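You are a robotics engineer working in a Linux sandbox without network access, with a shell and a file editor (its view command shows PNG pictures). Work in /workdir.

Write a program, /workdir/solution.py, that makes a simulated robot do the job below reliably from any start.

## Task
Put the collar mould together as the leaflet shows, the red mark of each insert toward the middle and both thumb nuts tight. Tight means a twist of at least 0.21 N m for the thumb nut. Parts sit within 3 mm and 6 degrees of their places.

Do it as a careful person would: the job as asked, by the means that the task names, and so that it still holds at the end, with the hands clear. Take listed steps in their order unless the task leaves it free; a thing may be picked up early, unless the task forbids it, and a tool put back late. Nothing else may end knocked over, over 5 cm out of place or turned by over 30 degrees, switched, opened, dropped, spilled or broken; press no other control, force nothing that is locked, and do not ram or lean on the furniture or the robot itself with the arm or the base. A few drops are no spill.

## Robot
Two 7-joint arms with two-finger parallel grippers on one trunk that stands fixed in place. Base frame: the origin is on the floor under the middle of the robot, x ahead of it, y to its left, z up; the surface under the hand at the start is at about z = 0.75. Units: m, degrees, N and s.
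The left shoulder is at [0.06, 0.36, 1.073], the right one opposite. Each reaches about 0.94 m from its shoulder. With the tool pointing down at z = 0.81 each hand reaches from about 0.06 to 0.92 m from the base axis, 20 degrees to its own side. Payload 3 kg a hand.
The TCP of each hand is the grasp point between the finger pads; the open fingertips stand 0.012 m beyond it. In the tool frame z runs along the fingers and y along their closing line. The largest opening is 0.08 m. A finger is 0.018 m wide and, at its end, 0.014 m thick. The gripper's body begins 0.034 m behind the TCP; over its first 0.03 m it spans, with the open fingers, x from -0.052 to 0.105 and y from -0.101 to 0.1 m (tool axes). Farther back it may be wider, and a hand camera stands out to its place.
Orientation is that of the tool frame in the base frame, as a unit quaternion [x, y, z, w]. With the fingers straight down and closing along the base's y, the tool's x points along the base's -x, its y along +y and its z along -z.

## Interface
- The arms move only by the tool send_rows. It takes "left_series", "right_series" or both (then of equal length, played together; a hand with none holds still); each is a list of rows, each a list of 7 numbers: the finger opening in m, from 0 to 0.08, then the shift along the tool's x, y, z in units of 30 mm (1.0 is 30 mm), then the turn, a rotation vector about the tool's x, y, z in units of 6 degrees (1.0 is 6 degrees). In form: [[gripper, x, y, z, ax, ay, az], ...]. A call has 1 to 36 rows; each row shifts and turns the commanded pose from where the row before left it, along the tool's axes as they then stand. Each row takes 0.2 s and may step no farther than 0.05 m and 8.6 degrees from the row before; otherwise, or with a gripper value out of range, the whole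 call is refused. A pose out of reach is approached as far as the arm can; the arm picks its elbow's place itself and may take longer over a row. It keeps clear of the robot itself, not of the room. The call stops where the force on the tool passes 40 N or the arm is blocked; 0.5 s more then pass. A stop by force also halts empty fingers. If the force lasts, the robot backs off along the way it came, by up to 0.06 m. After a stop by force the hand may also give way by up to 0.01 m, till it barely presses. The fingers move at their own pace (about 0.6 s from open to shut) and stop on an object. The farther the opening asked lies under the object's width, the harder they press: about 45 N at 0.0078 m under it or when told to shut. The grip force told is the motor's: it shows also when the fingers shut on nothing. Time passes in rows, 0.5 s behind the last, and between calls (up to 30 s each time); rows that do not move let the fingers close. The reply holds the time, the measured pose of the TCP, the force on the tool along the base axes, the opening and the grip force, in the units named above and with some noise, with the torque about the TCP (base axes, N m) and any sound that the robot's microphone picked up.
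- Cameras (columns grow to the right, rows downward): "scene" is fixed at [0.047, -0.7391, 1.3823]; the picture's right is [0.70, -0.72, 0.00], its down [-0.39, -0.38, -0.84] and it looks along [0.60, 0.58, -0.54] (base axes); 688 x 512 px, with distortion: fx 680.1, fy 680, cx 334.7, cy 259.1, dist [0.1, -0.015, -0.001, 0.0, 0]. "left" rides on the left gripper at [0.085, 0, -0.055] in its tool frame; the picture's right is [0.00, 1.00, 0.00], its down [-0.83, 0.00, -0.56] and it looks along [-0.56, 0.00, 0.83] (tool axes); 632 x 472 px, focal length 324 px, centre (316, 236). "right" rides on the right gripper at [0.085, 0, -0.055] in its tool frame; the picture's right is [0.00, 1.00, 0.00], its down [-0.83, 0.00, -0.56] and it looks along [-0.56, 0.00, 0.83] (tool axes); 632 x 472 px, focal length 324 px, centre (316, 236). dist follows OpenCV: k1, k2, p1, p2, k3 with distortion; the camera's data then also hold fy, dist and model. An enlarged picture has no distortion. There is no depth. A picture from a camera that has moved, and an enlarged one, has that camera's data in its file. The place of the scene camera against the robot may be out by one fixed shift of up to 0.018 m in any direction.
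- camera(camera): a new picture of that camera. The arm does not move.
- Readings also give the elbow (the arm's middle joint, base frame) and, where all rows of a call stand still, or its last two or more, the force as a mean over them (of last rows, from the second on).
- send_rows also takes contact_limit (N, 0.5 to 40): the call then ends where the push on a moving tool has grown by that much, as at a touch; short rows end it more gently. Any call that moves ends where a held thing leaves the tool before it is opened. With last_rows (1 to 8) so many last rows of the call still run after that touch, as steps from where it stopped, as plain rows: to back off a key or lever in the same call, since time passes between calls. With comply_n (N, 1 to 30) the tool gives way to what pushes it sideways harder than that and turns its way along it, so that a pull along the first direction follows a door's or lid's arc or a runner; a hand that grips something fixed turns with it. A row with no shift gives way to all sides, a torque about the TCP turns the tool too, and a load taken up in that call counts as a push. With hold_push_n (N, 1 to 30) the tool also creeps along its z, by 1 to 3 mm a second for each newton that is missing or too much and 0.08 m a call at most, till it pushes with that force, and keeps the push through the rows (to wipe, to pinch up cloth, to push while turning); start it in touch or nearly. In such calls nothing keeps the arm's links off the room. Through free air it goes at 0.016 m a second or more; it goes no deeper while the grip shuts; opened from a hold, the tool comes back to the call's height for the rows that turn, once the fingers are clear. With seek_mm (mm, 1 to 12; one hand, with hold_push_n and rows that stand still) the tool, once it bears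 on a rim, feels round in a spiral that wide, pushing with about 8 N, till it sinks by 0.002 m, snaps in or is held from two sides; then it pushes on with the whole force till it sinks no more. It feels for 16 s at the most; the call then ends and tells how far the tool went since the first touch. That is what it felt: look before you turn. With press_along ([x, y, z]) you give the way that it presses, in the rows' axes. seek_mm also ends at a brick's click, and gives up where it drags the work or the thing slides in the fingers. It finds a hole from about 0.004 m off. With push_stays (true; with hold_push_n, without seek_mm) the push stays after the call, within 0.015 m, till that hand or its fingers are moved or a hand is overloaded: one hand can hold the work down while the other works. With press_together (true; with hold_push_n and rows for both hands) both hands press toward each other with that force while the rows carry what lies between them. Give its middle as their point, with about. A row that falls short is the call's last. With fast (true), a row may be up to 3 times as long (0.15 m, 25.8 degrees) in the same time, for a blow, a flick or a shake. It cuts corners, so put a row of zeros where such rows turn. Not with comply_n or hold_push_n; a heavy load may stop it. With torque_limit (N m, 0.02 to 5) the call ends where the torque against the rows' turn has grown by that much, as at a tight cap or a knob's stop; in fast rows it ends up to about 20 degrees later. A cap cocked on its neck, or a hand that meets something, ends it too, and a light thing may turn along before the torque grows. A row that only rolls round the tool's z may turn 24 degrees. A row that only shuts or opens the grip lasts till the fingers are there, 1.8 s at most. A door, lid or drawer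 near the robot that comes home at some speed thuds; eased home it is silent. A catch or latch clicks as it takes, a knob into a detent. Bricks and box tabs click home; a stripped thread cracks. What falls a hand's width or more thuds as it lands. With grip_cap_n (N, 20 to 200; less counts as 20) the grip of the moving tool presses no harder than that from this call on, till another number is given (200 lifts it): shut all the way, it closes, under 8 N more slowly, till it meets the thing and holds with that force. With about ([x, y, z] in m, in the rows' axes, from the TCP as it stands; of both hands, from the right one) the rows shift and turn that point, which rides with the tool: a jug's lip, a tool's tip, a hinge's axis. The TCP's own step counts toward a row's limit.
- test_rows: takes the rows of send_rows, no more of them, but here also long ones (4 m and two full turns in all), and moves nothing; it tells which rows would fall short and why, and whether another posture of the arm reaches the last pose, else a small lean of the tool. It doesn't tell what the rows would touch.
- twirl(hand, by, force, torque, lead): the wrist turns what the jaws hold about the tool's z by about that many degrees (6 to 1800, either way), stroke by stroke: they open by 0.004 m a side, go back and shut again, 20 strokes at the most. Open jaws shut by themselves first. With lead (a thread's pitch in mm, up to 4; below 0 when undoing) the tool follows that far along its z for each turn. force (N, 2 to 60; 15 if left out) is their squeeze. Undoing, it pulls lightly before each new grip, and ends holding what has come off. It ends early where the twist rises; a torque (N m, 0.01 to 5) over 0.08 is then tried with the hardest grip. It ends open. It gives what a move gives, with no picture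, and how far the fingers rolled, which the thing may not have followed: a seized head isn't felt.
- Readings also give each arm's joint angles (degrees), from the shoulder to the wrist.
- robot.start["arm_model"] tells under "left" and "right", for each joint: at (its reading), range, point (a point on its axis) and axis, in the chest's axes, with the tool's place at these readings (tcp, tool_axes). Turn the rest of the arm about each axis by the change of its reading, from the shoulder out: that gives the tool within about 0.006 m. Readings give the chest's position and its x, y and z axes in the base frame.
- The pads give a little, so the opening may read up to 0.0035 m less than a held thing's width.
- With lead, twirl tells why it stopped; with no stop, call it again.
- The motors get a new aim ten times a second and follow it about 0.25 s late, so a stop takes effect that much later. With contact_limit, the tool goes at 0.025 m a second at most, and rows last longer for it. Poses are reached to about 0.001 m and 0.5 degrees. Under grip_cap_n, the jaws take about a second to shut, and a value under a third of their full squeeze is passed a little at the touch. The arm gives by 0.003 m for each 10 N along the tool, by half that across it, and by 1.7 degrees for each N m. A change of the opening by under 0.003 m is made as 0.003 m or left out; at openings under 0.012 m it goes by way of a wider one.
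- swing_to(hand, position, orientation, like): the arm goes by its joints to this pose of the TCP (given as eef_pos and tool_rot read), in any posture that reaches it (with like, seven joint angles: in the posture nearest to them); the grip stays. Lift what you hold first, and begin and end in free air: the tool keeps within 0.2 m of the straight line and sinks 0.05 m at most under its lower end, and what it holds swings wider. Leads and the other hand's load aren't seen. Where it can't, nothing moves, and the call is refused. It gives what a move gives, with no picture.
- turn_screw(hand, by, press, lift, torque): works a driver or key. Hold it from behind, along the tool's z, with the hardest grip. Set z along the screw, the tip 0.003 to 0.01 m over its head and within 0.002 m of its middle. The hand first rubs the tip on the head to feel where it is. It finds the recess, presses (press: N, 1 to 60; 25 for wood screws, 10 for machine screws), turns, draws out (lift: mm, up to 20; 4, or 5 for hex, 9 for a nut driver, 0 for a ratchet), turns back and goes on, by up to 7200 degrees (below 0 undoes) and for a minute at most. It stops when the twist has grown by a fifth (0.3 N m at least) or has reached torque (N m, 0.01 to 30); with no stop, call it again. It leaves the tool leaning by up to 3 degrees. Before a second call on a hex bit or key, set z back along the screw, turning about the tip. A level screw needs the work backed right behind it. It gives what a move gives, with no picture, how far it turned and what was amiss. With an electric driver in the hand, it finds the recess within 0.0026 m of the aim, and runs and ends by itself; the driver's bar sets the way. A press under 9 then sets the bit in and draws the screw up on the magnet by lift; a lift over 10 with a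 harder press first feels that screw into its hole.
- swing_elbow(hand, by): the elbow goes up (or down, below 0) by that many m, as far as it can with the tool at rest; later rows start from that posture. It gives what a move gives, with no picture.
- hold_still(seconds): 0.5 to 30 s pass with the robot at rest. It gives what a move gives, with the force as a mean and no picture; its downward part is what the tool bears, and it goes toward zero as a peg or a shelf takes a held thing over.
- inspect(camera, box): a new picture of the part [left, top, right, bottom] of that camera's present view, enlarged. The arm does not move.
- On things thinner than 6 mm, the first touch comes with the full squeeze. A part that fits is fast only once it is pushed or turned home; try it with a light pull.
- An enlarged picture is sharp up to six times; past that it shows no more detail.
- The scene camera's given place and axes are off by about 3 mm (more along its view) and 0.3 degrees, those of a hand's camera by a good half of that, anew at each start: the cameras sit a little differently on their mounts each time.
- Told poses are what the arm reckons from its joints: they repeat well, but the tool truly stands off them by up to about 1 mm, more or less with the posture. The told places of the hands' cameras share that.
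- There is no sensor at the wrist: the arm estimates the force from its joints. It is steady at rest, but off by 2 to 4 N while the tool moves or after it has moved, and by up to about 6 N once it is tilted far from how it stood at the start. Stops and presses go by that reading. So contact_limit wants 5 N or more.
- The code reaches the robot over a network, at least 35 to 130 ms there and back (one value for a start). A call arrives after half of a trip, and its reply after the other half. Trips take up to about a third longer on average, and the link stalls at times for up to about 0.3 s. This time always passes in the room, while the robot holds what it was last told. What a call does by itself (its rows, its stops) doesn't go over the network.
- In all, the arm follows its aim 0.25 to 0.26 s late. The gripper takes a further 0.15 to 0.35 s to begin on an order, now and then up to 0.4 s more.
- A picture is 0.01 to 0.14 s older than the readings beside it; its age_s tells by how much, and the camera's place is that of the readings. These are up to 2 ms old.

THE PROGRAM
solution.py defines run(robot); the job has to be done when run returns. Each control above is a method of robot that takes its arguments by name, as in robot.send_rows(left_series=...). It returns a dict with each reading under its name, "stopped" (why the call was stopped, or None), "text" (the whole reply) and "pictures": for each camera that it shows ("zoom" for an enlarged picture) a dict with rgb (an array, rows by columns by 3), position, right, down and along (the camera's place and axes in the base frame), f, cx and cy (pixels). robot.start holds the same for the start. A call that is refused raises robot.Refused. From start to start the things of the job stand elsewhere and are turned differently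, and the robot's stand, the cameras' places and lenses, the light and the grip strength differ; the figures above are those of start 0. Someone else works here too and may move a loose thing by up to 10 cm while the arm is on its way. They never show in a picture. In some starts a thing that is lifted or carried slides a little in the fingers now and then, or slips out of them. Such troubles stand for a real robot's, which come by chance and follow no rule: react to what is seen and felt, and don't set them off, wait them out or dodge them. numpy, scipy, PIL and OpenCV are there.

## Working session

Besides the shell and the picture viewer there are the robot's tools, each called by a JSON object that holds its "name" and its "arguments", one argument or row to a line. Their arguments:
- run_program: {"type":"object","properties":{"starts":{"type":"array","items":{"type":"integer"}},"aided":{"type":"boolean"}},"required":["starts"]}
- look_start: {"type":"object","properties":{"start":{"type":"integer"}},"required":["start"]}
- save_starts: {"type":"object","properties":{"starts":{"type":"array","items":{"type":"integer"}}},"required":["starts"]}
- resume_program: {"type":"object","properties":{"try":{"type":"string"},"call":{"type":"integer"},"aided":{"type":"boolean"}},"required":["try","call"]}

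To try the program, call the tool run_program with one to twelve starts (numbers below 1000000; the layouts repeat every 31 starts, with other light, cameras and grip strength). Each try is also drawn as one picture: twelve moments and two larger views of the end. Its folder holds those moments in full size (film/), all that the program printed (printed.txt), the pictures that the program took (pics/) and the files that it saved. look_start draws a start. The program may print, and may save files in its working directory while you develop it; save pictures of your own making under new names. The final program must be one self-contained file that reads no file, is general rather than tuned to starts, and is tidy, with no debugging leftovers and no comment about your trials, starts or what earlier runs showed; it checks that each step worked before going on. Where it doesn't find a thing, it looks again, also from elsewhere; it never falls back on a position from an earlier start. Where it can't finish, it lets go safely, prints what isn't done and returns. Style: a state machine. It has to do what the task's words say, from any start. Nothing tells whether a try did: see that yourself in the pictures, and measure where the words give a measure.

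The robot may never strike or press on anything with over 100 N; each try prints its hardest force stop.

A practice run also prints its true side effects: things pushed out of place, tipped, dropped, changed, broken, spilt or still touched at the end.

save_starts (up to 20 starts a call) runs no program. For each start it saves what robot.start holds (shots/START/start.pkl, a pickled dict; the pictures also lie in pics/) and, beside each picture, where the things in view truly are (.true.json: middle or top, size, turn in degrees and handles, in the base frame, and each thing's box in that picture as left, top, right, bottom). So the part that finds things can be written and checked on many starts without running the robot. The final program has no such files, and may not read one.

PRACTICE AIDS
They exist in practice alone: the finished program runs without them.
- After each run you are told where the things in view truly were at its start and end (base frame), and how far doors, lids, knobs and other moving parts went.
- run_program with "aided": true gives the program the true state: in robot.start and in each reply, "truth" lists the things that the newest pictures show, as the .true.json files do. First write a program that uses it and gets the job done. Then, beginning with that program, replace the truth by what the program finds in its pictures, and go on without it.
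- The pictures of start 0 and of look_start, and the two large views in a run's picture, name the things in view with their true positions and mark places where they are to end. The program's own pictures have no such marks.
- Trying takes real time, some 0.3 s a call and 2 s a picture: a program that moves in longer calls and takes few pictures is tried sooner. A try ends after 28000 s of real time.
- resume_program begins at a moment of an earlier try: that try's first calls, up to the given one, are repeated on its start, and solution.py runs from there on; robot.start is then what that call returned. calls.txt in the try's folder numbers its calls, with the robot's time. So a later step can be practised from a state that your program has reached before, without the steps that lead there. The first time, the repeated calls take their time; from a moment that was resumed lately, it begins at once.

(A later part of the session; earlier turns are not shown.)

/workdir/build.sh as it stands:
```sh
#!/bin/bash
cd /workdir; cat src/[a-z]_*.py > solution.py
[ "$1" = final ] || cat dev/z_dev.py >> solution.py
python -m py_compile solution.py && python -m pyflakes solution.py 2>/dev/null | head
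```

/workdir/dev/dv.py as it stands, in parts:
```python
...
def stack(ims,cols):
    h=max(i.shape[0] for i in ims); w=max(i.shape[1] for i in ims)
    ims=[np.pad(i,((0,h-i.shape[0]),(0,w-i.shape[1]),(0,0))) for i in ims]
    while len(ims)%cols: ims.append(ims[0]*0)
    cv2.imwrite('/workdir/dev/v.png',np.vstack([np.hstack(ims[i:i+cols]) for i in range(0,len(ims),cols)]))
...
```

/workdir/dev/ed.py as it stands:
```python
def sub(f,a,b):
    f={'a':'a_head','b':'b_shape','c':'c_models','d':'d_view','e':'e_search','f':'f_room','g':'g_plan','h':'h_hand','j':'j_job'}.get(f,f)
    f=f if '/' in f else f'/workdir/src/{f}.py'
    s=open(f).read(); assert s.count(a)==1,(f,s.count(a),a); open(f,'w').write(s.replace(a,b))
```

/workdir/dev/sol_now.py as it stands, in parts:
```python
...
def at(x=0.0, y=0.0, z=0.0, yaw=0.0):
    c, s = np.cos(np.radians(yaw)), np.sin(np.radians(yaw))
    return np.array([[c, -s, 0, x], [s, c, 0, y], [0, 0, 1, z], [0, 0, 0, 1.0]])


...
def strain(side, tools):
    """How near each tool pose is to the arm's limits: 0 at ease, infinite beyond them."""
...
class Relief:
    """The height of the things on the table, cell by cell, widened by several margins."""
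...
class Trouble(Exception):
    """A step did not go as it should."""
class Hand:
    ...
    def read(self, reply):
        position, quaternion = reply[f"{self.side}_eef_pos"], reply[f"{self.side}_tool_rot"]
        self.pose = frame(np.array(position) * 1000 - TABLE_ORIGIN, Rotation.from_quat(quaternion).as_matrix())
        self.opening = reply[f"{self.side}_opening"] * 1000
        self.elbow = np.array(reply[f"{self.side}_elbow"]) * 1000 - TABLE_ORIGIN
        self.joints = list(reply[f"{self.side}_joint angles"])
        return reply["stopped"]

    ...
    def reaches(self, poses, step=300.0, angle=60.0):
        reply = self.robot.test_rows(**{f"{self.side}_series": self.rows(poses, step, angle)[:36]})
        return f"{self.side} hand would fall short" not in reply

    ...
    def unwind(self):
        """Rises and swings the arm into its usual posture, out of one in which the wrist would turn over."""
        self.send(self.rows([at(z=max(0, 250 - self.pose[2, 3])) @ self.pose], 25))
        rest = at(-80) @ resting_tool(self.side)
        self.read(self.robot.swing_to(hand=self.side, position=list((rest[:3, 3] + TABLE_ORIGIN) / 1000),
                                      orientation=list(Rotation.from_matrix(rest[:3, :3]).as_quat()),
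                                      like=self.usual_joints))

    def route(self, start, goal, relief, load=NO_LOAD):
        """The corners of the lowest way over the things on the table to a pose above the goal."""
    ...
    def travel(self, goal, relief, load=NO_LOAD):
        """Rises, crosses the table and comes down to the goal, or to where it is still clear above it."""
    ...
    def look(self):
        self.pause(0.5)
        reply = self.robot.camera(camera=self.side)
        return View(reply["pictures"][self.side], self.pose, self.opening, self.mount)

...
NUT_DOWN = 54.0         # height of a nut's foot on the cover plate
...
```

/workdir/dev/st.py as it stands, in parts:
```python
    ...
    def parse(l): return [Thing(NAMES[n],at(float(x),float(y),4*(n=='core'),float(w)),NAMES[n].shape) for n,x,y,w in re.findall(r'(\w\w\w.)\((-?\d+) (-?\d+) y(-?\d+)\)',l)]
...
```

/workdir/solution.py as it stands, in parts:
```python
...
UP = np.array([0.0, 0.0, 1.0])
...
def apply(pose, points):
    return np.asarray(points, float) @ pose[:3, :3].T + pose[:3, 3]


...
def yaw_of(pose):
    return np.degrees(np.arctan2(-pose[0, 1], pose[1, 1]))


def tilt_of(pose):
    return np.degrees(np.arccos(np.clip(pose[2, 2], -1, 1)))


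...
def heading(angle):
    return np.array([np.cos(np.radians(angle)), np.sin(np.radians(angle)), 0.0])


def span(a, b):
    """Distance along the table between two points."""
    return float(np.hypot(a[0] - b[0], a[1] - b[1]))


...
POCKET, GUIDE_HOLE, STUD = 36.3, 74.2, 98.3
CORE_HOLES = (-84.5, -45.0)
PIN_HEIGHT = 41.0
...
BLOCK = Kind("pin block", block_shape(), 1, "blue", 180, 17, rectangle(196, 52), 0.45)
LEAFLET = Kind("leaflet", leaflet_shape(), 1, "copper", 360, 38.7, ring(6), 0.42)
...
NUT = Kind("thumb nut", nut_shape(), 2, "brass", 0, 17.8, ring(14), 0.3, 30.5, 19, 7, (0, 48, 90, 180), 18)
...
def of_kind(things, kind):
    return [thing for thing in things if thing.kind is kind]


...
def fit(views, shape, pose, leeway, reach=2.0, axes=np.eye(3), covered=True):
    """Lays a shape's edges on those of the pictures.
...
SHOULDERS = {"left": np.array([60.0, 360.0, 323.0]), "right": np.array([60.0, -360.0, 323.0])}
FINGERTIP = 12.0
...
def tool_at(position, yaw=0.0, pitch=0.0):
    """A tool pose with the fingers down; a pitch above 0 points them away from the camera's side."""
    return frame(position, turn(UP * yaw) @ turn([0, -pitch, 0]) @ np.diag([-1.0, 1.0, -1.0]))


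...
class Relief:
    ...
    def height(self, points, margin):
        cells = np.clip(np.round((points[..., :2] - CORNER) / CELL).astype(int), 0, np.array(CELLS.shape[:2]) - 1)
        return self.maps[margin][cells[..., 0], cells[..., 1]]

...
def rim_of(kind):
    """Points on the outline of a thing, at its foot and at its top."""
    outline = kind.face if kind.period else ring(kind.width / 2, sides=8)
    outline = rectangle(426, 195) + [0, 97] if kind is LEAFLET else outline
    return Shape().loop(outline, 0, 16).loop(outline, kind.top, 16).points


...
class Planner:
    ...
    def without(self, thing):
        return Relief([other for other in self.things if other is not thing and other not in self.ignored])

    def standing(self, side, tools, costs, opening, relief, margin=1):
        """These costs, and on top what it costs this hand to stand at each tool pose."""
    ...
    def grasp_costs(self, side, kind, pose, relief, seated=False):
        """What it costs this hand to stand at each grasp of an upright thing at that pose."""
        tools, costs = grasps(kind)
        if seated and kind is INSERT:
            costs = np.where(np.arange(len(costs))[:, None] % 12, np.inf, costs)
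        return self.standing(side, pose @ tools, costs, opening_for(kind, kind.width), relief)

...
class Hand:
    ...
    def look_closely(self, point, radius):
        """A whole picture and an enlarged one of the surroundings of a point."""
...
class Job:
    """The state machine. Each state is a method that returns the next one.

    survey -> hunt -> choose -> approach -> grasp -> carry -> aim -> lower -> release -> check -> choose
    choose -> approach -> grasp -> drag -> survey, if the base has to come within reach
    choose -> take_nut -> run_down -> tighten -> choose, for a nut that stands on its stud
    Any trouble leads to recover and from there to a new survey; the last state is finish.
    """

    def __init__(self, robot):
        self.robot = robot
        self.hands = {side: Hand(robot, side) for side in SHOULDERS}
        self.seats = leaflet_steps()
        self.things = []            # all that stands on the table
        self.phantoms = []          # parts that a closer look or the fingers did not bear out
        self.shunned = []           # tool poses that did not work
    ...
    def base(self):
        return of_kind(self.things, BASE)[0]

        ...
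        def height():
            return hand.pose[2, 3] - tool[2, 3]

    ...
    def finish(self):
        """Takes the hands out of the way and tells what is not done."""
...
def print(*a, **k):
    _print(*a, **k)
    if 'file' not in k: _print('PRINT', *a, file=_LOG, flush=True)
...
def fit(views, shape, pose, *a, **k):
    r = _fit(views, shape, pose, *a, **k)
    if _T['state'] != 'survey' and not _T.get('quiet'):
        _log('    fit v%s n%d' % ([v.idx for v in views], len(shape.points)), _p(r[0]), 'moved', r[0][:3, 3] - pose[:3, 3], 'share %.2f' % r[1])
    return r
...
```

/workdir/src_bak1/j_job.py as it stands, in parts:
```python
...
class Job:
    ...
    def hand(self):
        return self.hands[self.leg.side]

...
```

```bash
cd /workdir && cat src/e_search.py
```

```text
# ---------------------------------------------------------------- finding things

def cells_between(low, high, size):
    xs, ys = (np.arange(a, b, size) for a, b in zip(low, high))
    return np.stack(np.meshgrid(xs, ys, [0.0], indexing="ij"), -1)[:, :, 0]


CELL = 2.5
CORNER = np.array([150.0, -700.0])
CELLS = cells_between(CORNER, (1100, 700), CELL)
REACH = 950.0           # x beyond which no hand gets hold of anything


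class Search:
    """Looks for things, cell by cell, in pictures taken from high above the table."""

    def __init__(self, views, cells=CELLS):
        self.views, self.cells = views, cells
        self.cell = span(cells[0, 0], cells[0, 1])
        self.free = [~view.mask(view.cover, grown=5) for view in views]
        self.things = []
        self.bounds = np.array([cells[0, 0], cells[-1, -1]])

    def keep_to_table(self):
        """Narrows the search to the top of the table on which the things found so far stand."""
        layers = [sample(np.dstack([view.tints["table"] & free, free]).astype(np.float32), view.project(self.cells))
                  for view, free in zip(self.views, self.free)]
        plain, seen = np.moveaxis(sum(layers), 2, 0)
        taken = Relief(self.things).height(self.cells, 8) > 0
        top = cv2.erode(((plain > 0.75 * np.maximum(seen, 0.5)) | taken).astype(np.uint8), np.ones((9, 9)))
        patches = cv2.connectedComponents(top)[1]
        cells = self.cells[patches == patches[taken].max()]
        self.bounds = np.array([cells.min(0) - 12, cells.max(0) + 12])

    def peaks(self, values, count, apart):
        """The highest cells of a map, with their values."""
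        values = values * ((self.cells >= self.bounds[0]) & (self.cells <= self.bounds[1])).all(2)
        for _ in range(count):
            cell = np.unravel_index(values.argmax(), values.shape)
            yield cell, values[cell]
            values[np.linalg.norm(self.cells - self.cells[cell], axis=2) < max(20, apart)] = 0

    def note(self, thing):
        self.things.append(thing)
        for view, free in zip(self.views, self.free):
            covered = view.mask(thing.shape, thing.pose, grown=2)
            free &= ~(covered & ~view.tints["black"] if thing.kind is BLOCK else covered)

    def chart(self, kind, levels):
        """These levels from above: the direction of their edges in two layers, and the kind's tint in a third."""
        total, seen = 0.0, 0.0
        for (view, free), z in itertools.product(zip(self.views, self.free), levels):
            pixels = view.project(self.cells + UP * z)
            layers = sample(np.dstack([view.rgb, view.tints[kind.tint]]).astype(np.float32), pixels)
            valid = sample(free.astype(np.float32), pixels) > 0.9
            tone = np.log(layers[..., :3] + 20)
            dx, dy = cv2.Sobel(tone, -1, 0, 1, scale=1 / 8), cv2.Sobel(tone, -1, 1, 0, scale=1 / 8)
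            energy = (dx * dx + dy * dy).sum(2) + 0.04 ** 2
            edges = np.dstack([(dx * dx - dy * dy).sum(2), (2 * dx * dy).sum(2)]) / energy[..., None]
            edges *= cv2.erode(valid.astype(np.float32), np.ones((3, 3)))[..., None]
            total, seen = total + np.dstack([edges, (layers[..., 3] - 0.5) * valid]), seen + valid
        return (total / np.maximum(seen, len(levels))[..., None]).astype(np.float32)

    def likeness(self, kind):
        """For each cell, how well the kind's top face matches there, and at which yaw."""
        radius = np.linalg.norm(kind.face, axis=1).max()
        small = radius < 10
        half = int(radius / self.cell) + (6 if small else 2)
        levels = (5, 20, 36) if kind is GUIDE_PIN else (kind.top,)
        chart = np.pad(self.chart(kind, levels), ((half, half), (half, half), (0, 0)))
        on_top = np.abs(kind.shape.points[:, 2] - kind.top) < 0.5
        yaws = [0] if small or not kind.period else np.arange(0, kind.period, 500 / (half * self.cell))
        maps = []
        for yaw in yaws:
            pattern = np.zeros((2 * half + 1, 2 * half + 1, 3), np.float32)
            face = np.zeros(pattern.shape[:2], np.uint8)
            outline = apply(at(yaw=yaw), lifted(kind.face, 0))[:, 1::-1] / self.cell + half
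            cv2.fillConvexPoly(face, np.round(outline).astype(np.int32), 1)
            if small:
                around = 1 - cv2.dilate(face, np.ones((7, 7), np.uint8))
                pattern[..., 2] = face / face.sum() - around / around.sum()
            else:
                pattern[..., 2] = face / face.sum() * (0.1 if kind.tint == "steel" else 0.6)
                cells = np.round(apply(at(yaw=yaw), kind.shape.points[on_top]) / self.cell).astype(int) + half
                x, y, _ = apply(at(yaw=yaw), kind.shape.tangents[on_top]).T
                normals = np.column_stack([y * y - x * x, -2 * x * y, 0 * x])
                np.add.at(pattern, (cells[:, 0], cells[:, 1]), normals / len(x))
            maps.append(cv2.matchTemplate(chart, pattern, cv2.TM_CCORR))
        return np.max(maps, 0), np.array(yaws)[np.argmax(maps, 0)]

    def tinted(self, kind, pose):
        """The share of the top face that has the kind's tint."""
        points = apply(pose, lifted(np.vstack([kind.face * share for share in (0.6, 0.75, 0.9)]), kind.top))
        hits = [sample(np.dstack([view.tints[kind.tint] & free, free]).astype(np.float32), view.project(points))
                for view, free in zip(self.views, self.free)]
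        tinted, seen = np.vstack(hits).sum(0)
        return tinted / max(seen, len(points) / 2)

    def settle(self, kind, shape, guess):
        """Fits a shape near a guess. Returns the pose and the share of its edges found."""
        shape = among(shape, guess, self.things)
        view = max(self.views, key=lambda v: len(v.edges(shape, guess)[0]) / v.pixel_size(guess[:3, 3]))
        if kind is LEAFLET:
            guesses = [guess @ at(*PRINTED_BUSH, 0, yaw) @ at(*np.negative(PRINTED_BUSH)) for yaw in range(-24, 25, 3)]
            guess = max(guesses, key=lambda pose: view.edginess(*view.edges(shape, pose)[1:])[0].sum())
        pose = shifted_best([view], shape, turned(guess, small_turns(kind, 1)), grid(2 if kind is CORE_PIN else 5, 1))
        pose, share = fit(self.views, shape, pose, resting(kind), 3)
        pose = at(*pose[:2, 3], guess[2, 3], yaw_of(pose))
        return toward_mark(self.views, pose)[0] if kind is INSERT else pose, share

    def guesses(self, kind, count):
        """Likely poses for upright things of a kind. A core pin is too faint to stand out by itself."""
        if kind is CORE_PIN:
            return
        likeness, yaws = self.likeness(kind)
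        offset = at(yaw=-90) @ at(*np.negative(PRINTED_BUSH)) if kind is LEAFLET else np.eye(4)
        for cell, value in self.peaks(likeness, count + (6 if kind is LEAFLET else 3), np.ptp(kind.face[:, 1])):
            if value > 0.3:
                yield at(*self.cells[cell], yaws[cell]) @ offset, value

    def leads(self, kind, floor, where):
        """Points among these cells at which a part may lie anyhow on that floor, each with its likeness."""
        level = floor + min(kind.width / 2, kind.top * 0.7)

        def matching(face, period):
            outline = replace(kind, shape=Shape().loop(face, level, 1), face=face, top=level, period=period)
            return self.likeness(outline)[0]

        if kind in PINS:
            short, endless = (matching(rectangle(length, kind.width - 5), 180) for length in (38, 100))
            likeness = 1.5 * (short - endless)
        else:
            likeness = matching(kind.face, 180) if kind is PLATE else matching(ring(0.47 * kind.width), 0)
        peaks = self.peaks(likeness * where, 4, kind.width)
        return [(value, self.cells[cell] + UP * level) for cell, value in peaks if value > 0.15]

    def find(self, kind, count, shape, earlier=(), phantoms=()):
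        """Finds up to that many upright things of a kind, trying their earlier poses too."""
        found = []
        for guess, likeness in [*self.guesses(kind, count), *((pose, 0.5) for pose in earlier)] if count else ():
            if kind is BASE and earlier and guess[:3, 0] @ earlier[0][:3, 0] < 0:
                guess = guess @ at(yaw=180)
            pose, share = self.settle(kind, shape, guess)
            if any(span(phantom.place, pose[:3, 3]) < 25 for phantom in of_kind(phantoms, kind)):
                continue
            if share > kind.doubt and (kind in (LEAFLET, CORE_PIN) or self.tinted(kind, pose) > 0.6):
                found.append((share + likeness, Thing(kind, pose, shape)))
        for _, thing in sorted(found, key=lambda entry: -entry[0]):
            same = of_kind(self.things, kind)
            if len(same) < count and all(span(thing.place, other.place) > kind.width for other in same):
                self.note(thing)


def free_holes(things):
    """The poses of core pins in those holes of the pin block in which no other thing stands."""
    poses = [block.pose @ at(side * x, 0, 4) for block in of_kind(things, BLOCK) for side in (-1, 1) for x in CORE_HOLES]
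    return [pose for pose in poses if all(span(pose[:3, 3], thing.place) > 12 for thing in things)]


def resting(kind):
    """How far a fit may shift and turn a thing that stands on the table."""
    return 2, 2, 0.6, 0.1, 0.1, 3 if kind.period else 0


def small_turns(kind, count):
    """Turns about the vertical that move a thing's rim by a few millimetres each."""
    step = 150 / np.linalg.norm(kind.face, axis=1).max()
    return [UP * step * k for k in range(-count, count + 1)] if kind.period and kind is not LEAFLET else [UP * 0]


def leads(search, things, kind):
    """Likely points for a part that no longer stands upright on the table, each with its likeness."""
    cells = cells_between(search.bounds[0, :2], np.minimum(search.bounds[1, :2], REACH), 1.25)
    heights = Relief(things).height(cells, 1)
    table, tops = Search(search.views, cells), Search(search.views, cells)
    for thing in things:
        table.note(thing)
    found = table.leads(kind, 0, True)
    for floor in FLOORS[1:]:
        where = np.abs(heights - floor) < 1.5
        found += tops.leads(kind, floor, where) if where.any() else []
    return found


def locate(views, thing, others):
    """The pose of a thing that is about where it was, and the share of its edges found."""
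    kind, shape = thing.kind, among(thing.shape, thing.pose, others)
    if not thing.toppled:
        pose = shifted_best(views[:1], shape, turned(thing.pose, small_turns(kind, 2)), grid(7, 0.7))
        return fit(views, shape, pose, resting(kind) if tilt_of(thing.pose) < 1 else (2, 2, 1, 1, 1, 3), 2)
    poses = turned(thing.pose, np.arange(-6, 7, 1.5)[:, None] * UP, kind.middle)
    pose = shifted_best(views[-1:], shape, poses, grid(6, 0.3), sharp=kind in PINS)
    return fit(views, shape, pose, (1, 1, 0.5, 1, 1, 2), 0.8 if kind in PINS else 1.5)


def attitudes(kind, leaning):
    """Groups of rotations in which a part can rest on a flat floor or, if leaning, against something."""
    if kind is PLATE:
        slopes = itertools.product((0, 8, -8, 16, -16), (0, 15, -15, 30, -30, 45, -45)) if leaning else [(0, 0)]
        return [[turn(UP * yaw) @ turn([0, pitch, 0]) @ turn([roll, 0, 0]) for yaw in np.arange(0, 180, 2.5)]
                for pitch, roll in slopes]
    groups = []
    for tilt in range(0, kind.tilts[-1] + 1, 15) if leaning else kind.tilts:
        count = max(1, round(np.sin(np.radians(tilt)) * (48 if kind in PINS else 30)))
        groups.append([turn(UP * 360 * step / count) @ turn([0, tilt, 0]) @ turn(UP * spin)
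                       for step in range(count) for spin in range(0, kind.period or 1, 10)])
    return groups


def rough_poses(view, kind, point, floors, radius):
    """The poses near a point at which a part's edges and tint meet a picture best, by attitude and by floor."""
    reach, pad, options = int(radius / view.pixel_size(point) / 2), 200, []
    layers = np.array([*view.edge_layers(12), view.tints[kind.tint]], np.float32)[:, ::2, ::2]
    windows = np.lib.stride_tricks.sliding_window_view(np.pad(layers, ((0, 0), (pad, pad), (pad, pad))),
                                                       (2 * reach + 1,) * 2, (1, 2))
    middle = view.project(point)
    for group in attitudes(kind, floors[-1] > 0):
        best = {}
        for rotation in group:
            pose = frame(point - rotation @ kind.middle, rotation)
            _, pixels, normals = view.edges(kind.shape, pose, covered=False)
            every = len(pixels) // 70 + 1
            layer = np.round(np.arctan2(normals[::every, 1], normals[::every, 0]) * 12 / np.pi).astype(int) % 12
            offsets = np.vstack([pixels[::every] - middle, 0.8 * (pixels[::2 * every] - middle)])
            layer = np.append(layer, np.full(len(offsets) - len(layer), 12))
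            for floor in floors if len(layer) > 20 else ():
                level = floor + apply(grounded(kind, rotation), kind.middle)[2]
                scale = (view.eye[2] - point[2]) / (view.eye[2] - level)
                u, v = np.clip(np.round((middle + scale * offsets) / 2).astype(int) + pad - reach,
                               0, np.array(windows.shape[2:0:-1]) - 1).T
                merits = windows[layer, v, u].mean(0)
                if merits.max() > best.get(floor, [0])[0]:
                    shift = 2 * (np.array(np.unravel_index(merits.argmax(), merits.shape))[::-1] - reach)
                    place = view.on_level(middle + shift, level)
                    best[floor] = merits.max(), frame(place - rotation @ kind.middle, rotation)
        options += best.values()
    return [pose for _, pose in sorted(options, key=lambda option: -option[0])[:20]]


def rough_pin_poses(views, kind, point, floors, radius):
    """The poses near a point at which a pin meets, in every picture, a bar of its length that is shaded lengthwise."""
    levels = np.arange(floors[0] + kind.width / 2, floors[-1] + 22, 2.5)
    places = ((point * [1, 1, 0] + grid(radius, 1.5))[:, None] + UP * levels[:, None]).reshape(-1, 3)
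    rotations = sum(attitudes(kind, floors[-1] > 0), [])
    merits = np.full((len(rotations), len(places)), np.inf, np.float32)
    for view in views:
        width, pixels = int(0.8 * kind.width / view.pixel_size(point)), view.project(places)
        layers = [cv2.blur(layer + view.tints[kind.tint] / 2, (width, width)) for layer in view.edge_layers(24)]
        for row, rotation in zip(merits, rotations):
            du, dv = view.project(point + rotation[:, 2]) - view.project(point)
            layer = layers[round(np.arctan2(du, -dv) * 24 / np.pi) % 24]
            bar = sum(weight * cv2.warpAffine(layer, np.float32([[1, 0, way * du], [0, 1, way * dv]]), layer.shape[::-1])
                      for way, weight in zip((-26, -15, -5, 5, 15, 26), (-1, 1, 1, 1, 1, -1)))
            np.minimum(row, sample(bar.astype(np.float32), pixels), out=row)
    for row, rotation in zip(merits, rotations):
        lowest = apply(grounded(kind, rotation), kind.middle)[2]
        row[(places[:, 2] < floors[0] + lowest - 2) | (places[:, 2] > floors[-1] + lowest + 3)] = 0
    for _ in range(16):
        row, column = np.unravel_index(merits.argmax(), merits.shape)
        yield frame(places[column] - rotations[row] @ kind.middle, rotations[row])
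        alike = np.abs(np.array(rotations)[:, :, 2] @ rotations[row][:, 2]) > 0.98
        merits[np.ix_(alike, np.linalg.norm(places - places[column], axis=1) < 7)] = 0


def fitted_poses(views, kind, point, others):
    """Poses in which a part may lie near a point."""
    radius, reach = (60, 16) if kind is PLATE else (29, 3)
    heights = np.minimum(Relief(others).height(point + grid(radius + 10, CELL), 0), FLOORS[-1])
    floors = [floor for floor in PERCHES if heights.min() - 15 < floor <= heights.max() + reach * heights.any()]
    slack = 4 * (floors[-1] > 0)
    leeway = (2, 2, 0.6 + slack / 3, 2 + slack, 2 + slack, 6)
    for pose in free_holes(others) if kind is CORE_PIN else ():
        if span(pose[:3, 3], point) < radius:
            yield locate(views, Thing(kind, pose, kind.shape), others)[0]
    if kind in PINS:
        for pose in rough_pin_poses(views[::3], kind, point, floors, radius):
            shape, across = among(kind.shape, pose, others), pose[:3, :3].T
            poses = turned(pose, grid(5, 5) @ across, kind.middle)
            pose = shifted_best(views[1:3], shape, poses, grid(3.6, 0.6) @ across, sharp=True)
            pose = fit(views, shape, pose, leeway, 1.2)[0]
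            pose = shifted_best(views[1:3], shape, [pose], np.arange(-9, 9.1, 0.5)[:, None] * pose[:3, 2])
            yield fit(views, among(kind.shape, pose, others), pose, leeway, 1.5)[0]
        return
    for pose in rough_poses(views[0], kind, point, floors, radius):
        shape, sight = among(kind.shape, pose, others), unit(apply(pose, kind.middle) - views[0].eye)
        pose = shifted_best(views[-1:], shape, [pose], np.arange(-slack, slack + 1)[:, None] * sight)
        yield fit(views, shape, fit(views, shape, pose, leeway, 3)[0], leeway, 2)[0]


def locate_part(views, kind, point, others):
    """The pose of a part that lies anyhow near a point; None if there is none.

    The views are a whole and an enlarged one from one place, then an enlarged and a whole one from another.
    """
    relief, best, best_merit = Relief(others), None, 0.0
    for pose in fitted_poses(views, kind, point, others):
        middle, foot = apply(pose, kind.middle), apply(pose, kind.shape.corners())[:, 2].min()
        borne = -4 < foot < relief.height(apply(pose, kind.shape.points), 1).max() + 4
        shares = [agreement(view, among(kind.shape, pose, others), pose) for view in views]
        share = min(np.mean(shares[:2]), np.mean(shares[-2:]))
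        needed = {CORE_PIN: 0.42, GUIDE_PIN: 0.48, PLATE: 0.5}.get(kind, 0.58)
        if share < needed or not borne or middle[2] < relief.height(middle, 0) - 8:
            continue
        overlap = np.mean([tint_overlap(view, kind, pose, others) for view in views[::3]])
        merit, plausible = share + overlap / 2 + 0.04 * (settled(kind, pose) is not pose), overlap > 0.5
        if kind is CORE_PIN:    # it takes on the colour of what it mirrors
            plausible = share > 0.6 or (plausible and min(gleam(view, pose) for view in views[1:3]) > 0.15)
        if plausible and merit > best_merit:
            best, best_merit = pose, merit
    return best


def gleam(view, pose):
    """By how much a core pin at this pose is brighter along its back than along its sides, as polished steel is."""
    middle, axis = apply(pose, CORE_PIN.middle), pose[:3, 2]
    across = np.linspace(-3.8, 3.8, 13)[:, None] * unit(np.cross(axis, middle - view.eye))
    points = middle + np.linspace(-15, 15, 16)[:, None, None] * axis + across
    tones = np.log(sample(view.rgb, view.project(points)).mean(-1) + 10)
    return np.percentile(tones - np.linspace(tones[:, 0], tones[:, -1], 13).T, 30, axis=0).max()


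def tint_overlap(view, kind, pose, others):
    """How well a part at this pose covers the pixels around it that have its tint and belong to nothing else."""
    tinted, own = view.tints[kind.tint], view.mask(kind.shape, pose)
    known = np.any([view.mask(other.shape, other.pose, 1) for other in others], 0)
    stray = tinted & ~known & view.mask(kind.shape, pose, 14) & (kind.tint != "steel")
    return (own & tinted).sum() / max(1, (own | stray).sum())


def locate_held(views, kind, hold):
    """The pose, in the tool's frame, of a thing between the fingers, or None if it cannot be made out."""
    tool = views[0].tool
    axes, leeway = tool[:3, :3], np.array([2, 0.4, 1, 0.7, 3, 1.0 if kind.period else 0])
    best, best_share = fit(views, kind.shape, tool @ hold, leeway, 3, axes)
    best_merit = best_share + 0.06
    slides = grid(16, 1)[:, [0, 2, 1]] @ axes.T
    spins = small_turns(kind, 4) if kind is INSERT else [UP * 0]
    swings = [axes[:, 1] * angle for angle in range(-30, 31, 2 if kind is PLATE else 5)]
    for turns, doubt in ((spins, 0.8), (swings, 0.7)):
        if best_share < doubt:
            pose = shifted_best(views[-1:], kind.shape, turned(tool @ hold, turns), slides)
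            for _ in range(3):
                pose, share = fit(views, kind.shape, pose, leeway * (3, 1, 6, 1, 2, 3), 2, axes)
            merit = share - 0.008 * tilt_of(inverse(tool @ hold) @ pose)
            if merit > best_merit:
                best, best_share, best_merit = pose, share, merit
    return inverse(tool) @ best if best_share > 0.7 * kind.doubt + 0.05 else None
```

```bash
cd /workdir/dev && python - <<'E'
from ed import sub
sub('j', '''        hand.grip = 80.0
        hand.travel(tool, Relief(self.things))
        views.append(hand.look())''', '''        while np.isinf(strain(hand.side, tool)) and tool[0, 3] > 450:
            tool = at(-15) @ tool
        hand.grip = 80.0
        hand.travel(tool, Relief(self.things))
        views.append(hand.look())''')
sub('j', '''        self.target = at(z=NUT_DOWN - 1 - seat.offset[2, 3]) @ tool
        return self.run_down
''', '''        self.target = at(z=NUT_DOWN - 1 - seat.offset[2, 3]) @ tool
        return self.run_down if seat.offset[2, 3] > NUT_DOWN + 1.5 else self.tighten
''')
sub('h', '''        self.grip = 80.0
        self.read(robot.start)''', '''        self.grip = 80.0
        self.cramped = False        # the arm fell short of a pose, perhaps for its posture
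        self.read(robot.start)''')
sub('h', '''            raise Trouble(f"the {self.side} hand fell short")''', '''            self.cramped = True
            raise Trouble(f"the {self.side} hand fell short")''')
sub('h', '''        """Rises and swings the arm into its usual posture, out of one in which the wrist would turn over."""
''', '''        """Rises and swings the arm back into its usual posture."""
        self.cramped = False
''')
sub('h', '''        wrist_roll, wrist_bend = self.joints[4:6]
        if wrist_bend < 25 and abs(wrist_roll) > 20 and not self.reaches(self.route(self.pose, goal, relief, load), 43, 8):
            self.unwind()
''', '''        wrist_roll, wrist_bend = self.joints[4:6]
        awkward = (wrist_bend < 25 and abs(wrist_roll) > 20) or self.cramped
        if awkward and not self.reaches(self.route(self.pose, goal, relief, load), 43, 8):
            self.unwind()
''')
E
cd .. && awk 'length>120 {print FILENAME": "FNR": "length": "$0}' src/*.py
```

```text
src/e_search.py: 158: 121:     poses = [block.pose @ at(side * x, 0, 4) for block in of_kind(things, BLOCK) for side in (-1, 1) for x in CORE_HOLES]
src/e_search.py: 254: 121:             bar = sum(weight * cv2.warpAffine(layer, np.float32([[1, 0, way * du], [0, 1, way * dv]]), layer.shape[::-1])
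src/f_room.py: 33: 123:         cost += np.where((stretch > 711) | (stretch < 275), np.inf, (np.maximum(np.abs(stretch - 500) - 170, 0) / 32) ** 2)
src/g_plan.py: 250: 132:         tips = np.array([tool_at((0, 0, 0), yaw, pitch) @ at(-7 * (pitch > 0), 0, -FINGERTIP) for yaw, pitch in zip(yaws, pitches)])
src/g_plan.py: 254: 121:             cost = sum((relief.height(points + share * shift, 8) > points[:, 2].min()).mean() for share in (0.3, 0.6, 1))
src/g_plan.py: 257: 128:             costs = sum(self.standing(side, at(*way, 3) @ tools, cost + pitches / 12, 0, relief) for way in ((0, 0), shift[:2]))
src/g_plan.py: 269: 122:                 ways.append([at(*share * shift) @ start @ at(yaw=yaw) @ at(-handle) for share, yaw in zip(shares, turns)])
src/g_plan.py: 289: 129:         picks = np.array([[self.grasp_costs(side, kind, part.pose, self.without(part)) for side in SHOULDERS] for part in parts])
src/g_plan.py: 297: 122:             places = np.stack([own + strain(side, goals[:, None, None] @ (seat.offset @ tools)) for side in SHOULDERS], 1)
src/j_job.py: 101: 125:         tools = np.array([tool_at(point + UP * 85 - (10 + 1.5 * pitch) * heading(yaw), yaw, pitch) for yaw, pitch in stands])
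src/j_job.py: 107: 126:         options = sorted((cost, side, index) for side in costs for index, cost in enumerate(costs[side]) if np.isfinite(cost))
src/j_job.py: 159: 123:         views = self.hand.look_closely(thing.middle + UP * kind.top / 5, 45 if thing.toppled else min(kind.width + 16, 60))
src/j_job.py: 172: 124:         """Notes whether a seat is filled, or a part stands askew on it. Returns that part's pose; None if there is none."""
src/j_job.py: 181: 127:         fits = [fit(views, shape, pose, (1, 1, 3, 2, 2, 3 if kind.period else 0), 3) for pose in (mould @ seat.offset, raised)]
src/j_job.py: 187: 129:         if span(miss[:3, 3], UP) > 2.5 or miss[2, 3] > (12 if kind is NUT else 2.5) or max(tilt_of(miss), abs(yaw_of(miss))) > 5:
src/j_job.py: 228: 125:             points = np.vstack([apply(thing.pose, rim_of(thing.kind)) for thing in self.things if thing.kind is not LEAFLET])
src/j_job.py: 244: 125:         found += [(0.15, apply(self.base.pose, (x, y, 25 if y else 40))) for x in range(-110, 111, 55) for y in (-55, 0, 55)]
src/j_job.py: 379: 122:         views = hand.look_closely((top + [*leg.goal[:2, 3], low]) / 2, 0.4 * (top[2] - low) + min(kind.width, 44) / 2 + 8)
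src/j_job.py: 466: 126:         """Takes a new grip on the nut and turns it on. Returns how far the wrist turned, and whether the twist stopped it."""
```

```bash
cd /workdir/dev && python - <<'E'
from ed import sub
sub('e', '''    poses = [block.pose @ at(side * x, 0, 4) for block in of_kind(things, BLOCK) for side in (-1, 1) for x in CORE_HOLES]
''', '''    poses = [block.pose @ at(x, 0, 4) for block in of_kind(things, BLOCK) for x in CORE_HOLES]
''')
sub('c', 'CORE_HOLES = (-84.5, -45.0)', 'CORE_HOLES = (84.5, 45.0, -84.5, -45.0)')
sub('e', '''            bar = sum(weight * cv2.warpAffine(layer, np.float32([[1, 0, way * du], [0, 1, way * dv]]), layer.shape[::-1])
                      for way, weight in zip((-26, -15, -5, 5, 15, 26), (-1, 1, 1, 1, 1, -1)))
''', '''            shifts = [np.float32([[1, 0, way * du], [0, 1, way * dv]]) for way in (-26, -15, -5, 5, 15, 26)]
            bar = sum(weight * cv2.warpAffine(layer, shift, layer.shape[::-1])
                      for shift, weight in zip(shifts, (-1, 1, 1, 1, 1, -1)))
''')
sub('f', '''        cost += np.where((stretch > 711) | (stretch < 275), np.inf, (np.maximum(np.abs(stretch - 500) - 170, 0) / 32) ** 2)
''', '''        excess = np.maximum(np.abs(stretch - 500) - 170, 0)
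        cost += np.where((stretch > 711) | (stretch < 275), np.inf, (excess / 32) ** 2)
''')
sub('g', '''        tips = np.array([tool_at((0, 0, 0), yaw, pitch) @ at(-7 * (pitch > 0), 0, -FINGERTIP) for yaw, pitch in zip(yaws, pitches)])
''', '''        tips = np.array([tool_at((0, 0, 0), yaw, pitch) @ at(-7 * (pitch > 0), 0, -FINGERTIP)
                         for yaw, pitch in zip(yaws, pitches)])
''')
sub('g', '''            cost = sum((relief.height(points + share * shift, 8) > points[:, 2].min()).mean() for share in (0.3, 0.6, 1))
            cost = 10 * cost + span(end, np.clip(end, *self.room)) / 3
''', '''            hindered = sum((relief.height(points + share * shift, 8) > points[:, 2].min()).mean()
                           for share in (0.3, 0.6, 1))
            fees = 10 * hindered + span(end, np.clip(end, *self.room)) / 3 + pitches / 12
''')
sub('g', '''            costs = sum(self.standing(side, at(*way, 3) @ tools, cost + pitches / 12, 0, relief) for way in ((0, 0), shift[:2]))
''', '''            costs = sum(self.standing(side, at(*way, 3) @ tools, fees, 0, relief) for way in ((0, 0), shift[:2]))
''')
sub('g', '''                ways.append([at(*share * shift) @ start @ at(yaw=yaw) @ at(-handle) for share, yaw in zip(shares, turns)])
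''', '''                ways.append([at(*share * shift) @ start @ at(yaw=yaw) @ at(-handle)
                             for share, yaw in zip(shares, turns)])
''')
sub('g', '''        picks = np.array([[self.grasp_costs(side, kind, part.pose, self.without(part)) for side in SHOULDERS] for part in parts])
''', '''        picks = np.array([[self.grasp_costs(side, kind, part.pose, self.without(part)) for side in SHOULDERS]
                          for part in parts])
''')
sub('g', '''            places = np.stack([own + strain(side, goals[:, None, None] @ (seat.offset @ tools)) for side in SHOULDERS], 1)
''', '''            moved = goals[:, None, None] @ (seat.offset @ tools)
            places = np.stack([own + strain(side, moved) for side in SHOULDERS], 1)
''')
sub('j', '''        tools = np.array([tool_at(point + UP * 85 - (10 + 1.5 * pitch) * heading(yaw), yaw, pitch) for yaw, pitch in stands])
''', '''        tools = np.array([tool_at(point + UP * 85 - (10 + 1.5 * pitch) * heading(yaw), yaw, pitch)
                          for yaw, pitch in stands])
''')
sub('j', '''        options = sorted((cost, side, index) for side in costs for index, cost in enumerate(costs[side]) if np.isfinite(cost))
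''', '''        options = sorted((cost, side, index) for side in costs for index, cost in enumerate(costs[side])
                         if np.isfinite(cost))
''')
sub('j', '''        views = self.hand.look_closely(thing.middle + UP * kind.top / 5, 45 if thing.toppled else min(kind.width + 16, 60))
''', '''        radius = 45 if thing.toppled else min(kind.width + 16, 60)
        views = self.hand.look_closely(thing.middle + UP * kind.top / 5, radius)
''')
sub('j', '''        """Notes whether a seat is filled, or a part stands askew on it. Returns that part's pose; None if there is none."""
''', '''        """Notes whether a seat is filled or a part stands askew on it. Returns that part's pose, if there is one."""
''')
sub('j', '''        fits = [fit(views, shape, pose, (1, 1, 3, 2, 2, 3 if kind.period else 0), 3) for pose in (mould @ seat.offset, raised)]
''', '''        leeway = (1, 1, 3, 2, 2, 3 if kind.period else 0)
        fits = [fit(views, shape, pose, leeway, 3) for pose in (mould @ seat.offset, raised)]
''')
sub('j', '''        if span(miss[:3, 3], UP) > 2.5 or miss[2, 3] > (12 if kind is NUT else 2.5) or max(tilt_of(miss), abs(yaw_of(miss))) > 5:
''', '''        shifted = span(miss[:3, 3], UP) > 2.5 or miss[2, 3] > (12 if kind is NUT else 2.5)
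        if shifted or max(tilt_of(miss), abs(yaw_of(miss))) > 5:
''')
sub('j', '''            points = np.vstack([apply(thing.pose, rim_of(thing.kind)) for thing in self.things if thing.kind is not LEAFLET])
''', '''            points = np.vstack([apply(thing.pose, rim_of(thing.kind)) for thing in self.things
                                if thing.kind is not LEAFLET])
''')
sub('j', '''        found += [(0.15, apply(self.base.pose, (x, y, 25 if y else 40))) for x in range(-110, 111, 55) for y in (-55, 0, 55)]
''', '''        found += [(0.15, apply(self.base.pose, (x, y, 25 if y else 40)))
                  for x in range(-110, 111, 55) for y in (-55, 0, 55)]
''')
sub('j', '''        views = hand.look_closely((top + [*leg.goal[:2, 3], low]) / 2, 0.4 * (top[2] - low) + min(kind.width, 44) / 2 + 8)
''', '''        radius = 0.4 * (top[2] - low) + min(kind.width, 44) / 2 + 8
        views = hand.look_closely((top + [*leg.goal[:2, 3], low]) / 2, radius)
''')
sub('j', '''        """Takes a new grip on the nut and turns it on. Returns how far the wrist turned, and whether the twist stopped it."""
''', '''        """Takes a new grip on the nut and turns it on. Tells how far the wrist turned, and if the twist stopped it."""
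''')
sub('j', '''    choose -> approach -> grasp -> drag -> survey, if the base has to come within reach
    choose -> take_nut -> run_down -> tighten -> choose, for a nut that stands on its stud
    Any trouble leads to recover and from there to a new survey; the last state is finish.
''', '''    choose -> approach -> grasp -> drag -> release -> survey, if the base has to come within reach or make room
    choose -> approach -> shove -> survey, for a part that lies where the fingers cannot get around it
    choose -> take_nut -> run_down -> tighten -> choose, for a nut that stands on its stud

    A carry ends on the table, without check, if the part has to change hands, be set upright or make room.
    Any trouble leads to recover and from there to a new survey; the last state is finish.
''')
E
cd .. && grep -n "CORE_HOLES" src/*.py; awk 'length>120 {print FILENAME": "FNR": "length}' src/*.py; ./build.sh && python - <<'E'
import ast,sys,re
src=open('/workdir/solution.py').read().split('# ---- development')[0]
t=ast.parse(src)
names=[]
for n in ast.walk(t):
    if isinstance(n,(ast.FunctionDef,ast.ClassDef)): names.append(n.name)
for n in t.body:
    if isinstance(n,ast.Assign):
        for x in ast.walk(n.targets[0]):
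            if isinstance(x,ast.Name): names.append(x.id)
    if isinstance(n,(ast.Import,ast.ImportFrom)): names+= [a.asname or a.name for a in n.names]
for nm in sorted(set(names)):
    if len(re.findall(r'\b'+nm+r'\b',src))<2: print('unused',nm)
# unused locals
for f in ast.walk(t):
    if isinstance(f,ast.FunctionDef):
        st={x.id for x in ast.walk(f) if isinstance(x,ast.Name) and isinstance(x.ctx,ast.Store)}|{a.arg for a in f.args.args}
        ld={x.id for x in ast.walk(f) if isinstance(x,ast.Name) and isinstance(x.ctx,ast.Load)}
        u=st-ld-{'_','self'}
        if u: print(f.name,u)
E
```

```text
src/c_models.py:22:CORE_HOLES = (84.5, 45.0, -84.5, -45.0)
src/e_search.py:158:    poses = [block.pose @ at(x, 0, 4) for block in of_kind(things, BLOCK) for x in CORE_HOLES]
note {'free'}
```

{"name": "resume_program", "arguments": {
  "try": "044_start135",
  "call": 292,
  "aided": true
}}

```text
start 135: the program ran to its end; ended at 400 s after 77 calls; force stops 0; side effects: none; picture: runs/045_start135/film.png
truly, at the start (base frame, m): mould base middle [0.808, 0.057, 0.785], turned -74.0 degrees; cavity insert middle [0.843, 0.239, 0.763], turned 49.0 degrees; core pin middle [0.674, -0.158, 0.774], turned -51.0 degrees; guide pin middle [0.836, -0.142, 0.77], turned -77.0 degrees; cavity insert middle [0.781, 0.481, 0.763], turned 15.0 degrees; core pin middle [0.699, -0.189, 0.774], turned -51.0 degrees; guide pin middle [0.652, 0.053, 0.77], turned -26.0 degrees; cover plate middle [0.677, 0.411, 0.756], turned -94.0 degrees; sprue bush middle [0.645, 0.008, 0.761], turned -83.0 degrees; thumb nut middle [0.868, -0.324, 0.759], turned 122.0 degrees; thumb nut middle [0.84, -0.415, 0.759], turned 120.0 degrees; pin block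 middle [0.727, -0.224, 0.758], turned -51.0 degrees
truly, at the end (base frame, m): mould base middle [0.769, 0.016, 0.785], turned -87.0 degrees; cavity insert middle [0.767, 0.052, 0.779], turned -87.0 degrees; core pin middle [0.771, -0.02, 0.786], turned -58.0 degrees; guide pin middle [0.765, 0.09, 0.787], turned -75.0 degrees; cavity insert middle [0.771, -0.019, 0.779], turned 93.0 degrees; core pin middle [0.768, 0.053, 0.786], turned -57.0 degrees; guide pin middle [0.772, -0.057, 0.787], turned 36.0 degrees; cover plate middle [0.769, 0.016, 0.798], turned -88.0 degrees; sprue bush middle [0.634, 0.021, 0.761], turned -102.0 degrees; thumb nut middle [0.868, -0.324, 0.759], turned 122.0 degrees; thumb nut middle [0.84, -0.415, 0.759], turned 120.0 degrees; pin block middle [0.727, -0.224, 0.758], turned -51.0 degrees
^^^^^^^^^^^^^^^^^^^^^^^^^^^^^^^^^^^^^^^^^^^^^^^^^^^^^^^^^
  File "solution.py", line 1744, in overview
    hand.mount = find_mount([View(self.robot.start["pictures"][hand.side], start.pose, start.opening), *views])
                                  ~~~~~~~~~~~~~~~~~~~~~~~~~~~~^^^^^^^^^^^
KeyError: 'left'

survey: 'left'
EXC Traceback (most recent call last):
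  File "solution.py", line 2235, in g
    try: r = f(self)
             ~^^^^^^
  File "solution.py", line 1809, in survey
    self.overview(hand, tool_at([max(x + ahead, 430), y, 325], -yaw * np.sign(y), pitch), views[side])
    ~~~~~~~~~~~~~^^^^^^^^^^^^^^^^^^^^^^^^^^^^^^^^^^^^^^^^^^^^^^^^^^^^^^^^^^^^^^^^^^^^^^^^^^^^^^^^^^^^^
  File "solution.py", line 1744, in overview
    hand.mount = find_mount([View(self.robot.start["pictures"][hand.side], start.pose, start.opening), *views])
                                  ~~~~~~~~~~~~~~~~~~~~~~~~~~~~^^^^^^^^^^^
KeyError: 'left'

survey: 'left'
EXC Traceback (most recent call last):
  File "solution.py", line 2235, in g
    try: r = f(self)
             ~^^^^^^
  File "solution.py", line 1809, in survey
    self.overview(hand, tool_at([max(x + ahead, 430), y, 325], -yaw * np.sign(y), pitch), views[side])
    ~~~~~~~~~~~~~^^^^^^^^^^^^^^^^^^^^^^^^^^^^^^^^^^^^^^^^^^^^^^^^^^^^^^^^^^^^^^^^^^^^^^^^^^^^^^^^^^^^^
  File "solution.py", line 1744, in overview
    hand.mount = find_mount([View(self.robot.start["pictures"][hand.side], start.pose, start.opening), *views])
                                  ~~~~~~~~~~~~~~~~~~~~~~~~~~~~^^^^^^^^^^^
KeyError: 'left'

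survey: 'left'
EXC Traceback (most recent call last):
  File "solution.py", line 2235, in g
    try: r = f(self)
             ~^^^^^^
  File "solution.py", line 1809, in survey
    self.overview(hand, tool_at([max(x + ahead, 430), y, 325], -yaw * np.sign(y), pitch), views[side])
    ~~~~~~~~~~~~~^^^^^^^^^^^^^^^^^^^^^^^^^^^^^^^^^^^^^^^^^^^^^^^^^^^^^^^^^^^^^^^^^^^^^^^^^^^^^^^^^^^^^
  File "solution.py", line 1744, in overview
    hand.mount = find_mount([View(self.robot.start["pictures"][hand.side], start.pose, start.opening), *views])
                                  ~~~~~~~~~~~~~~~~~~~~~~~~~~~~^^^^^^^^^^^
KeyError: 'left'

survey: 'left'
not done: placing a cavity insert, placing a cavity insert, placing a core pin, placing a core pin, placing a guide pin, placing a guide pin, placing a cover plate, placing a sprue bush, placing a thumb nut, placing a thumb nut, tightening a thumb nut, tightening a thumb nut
t=400
```

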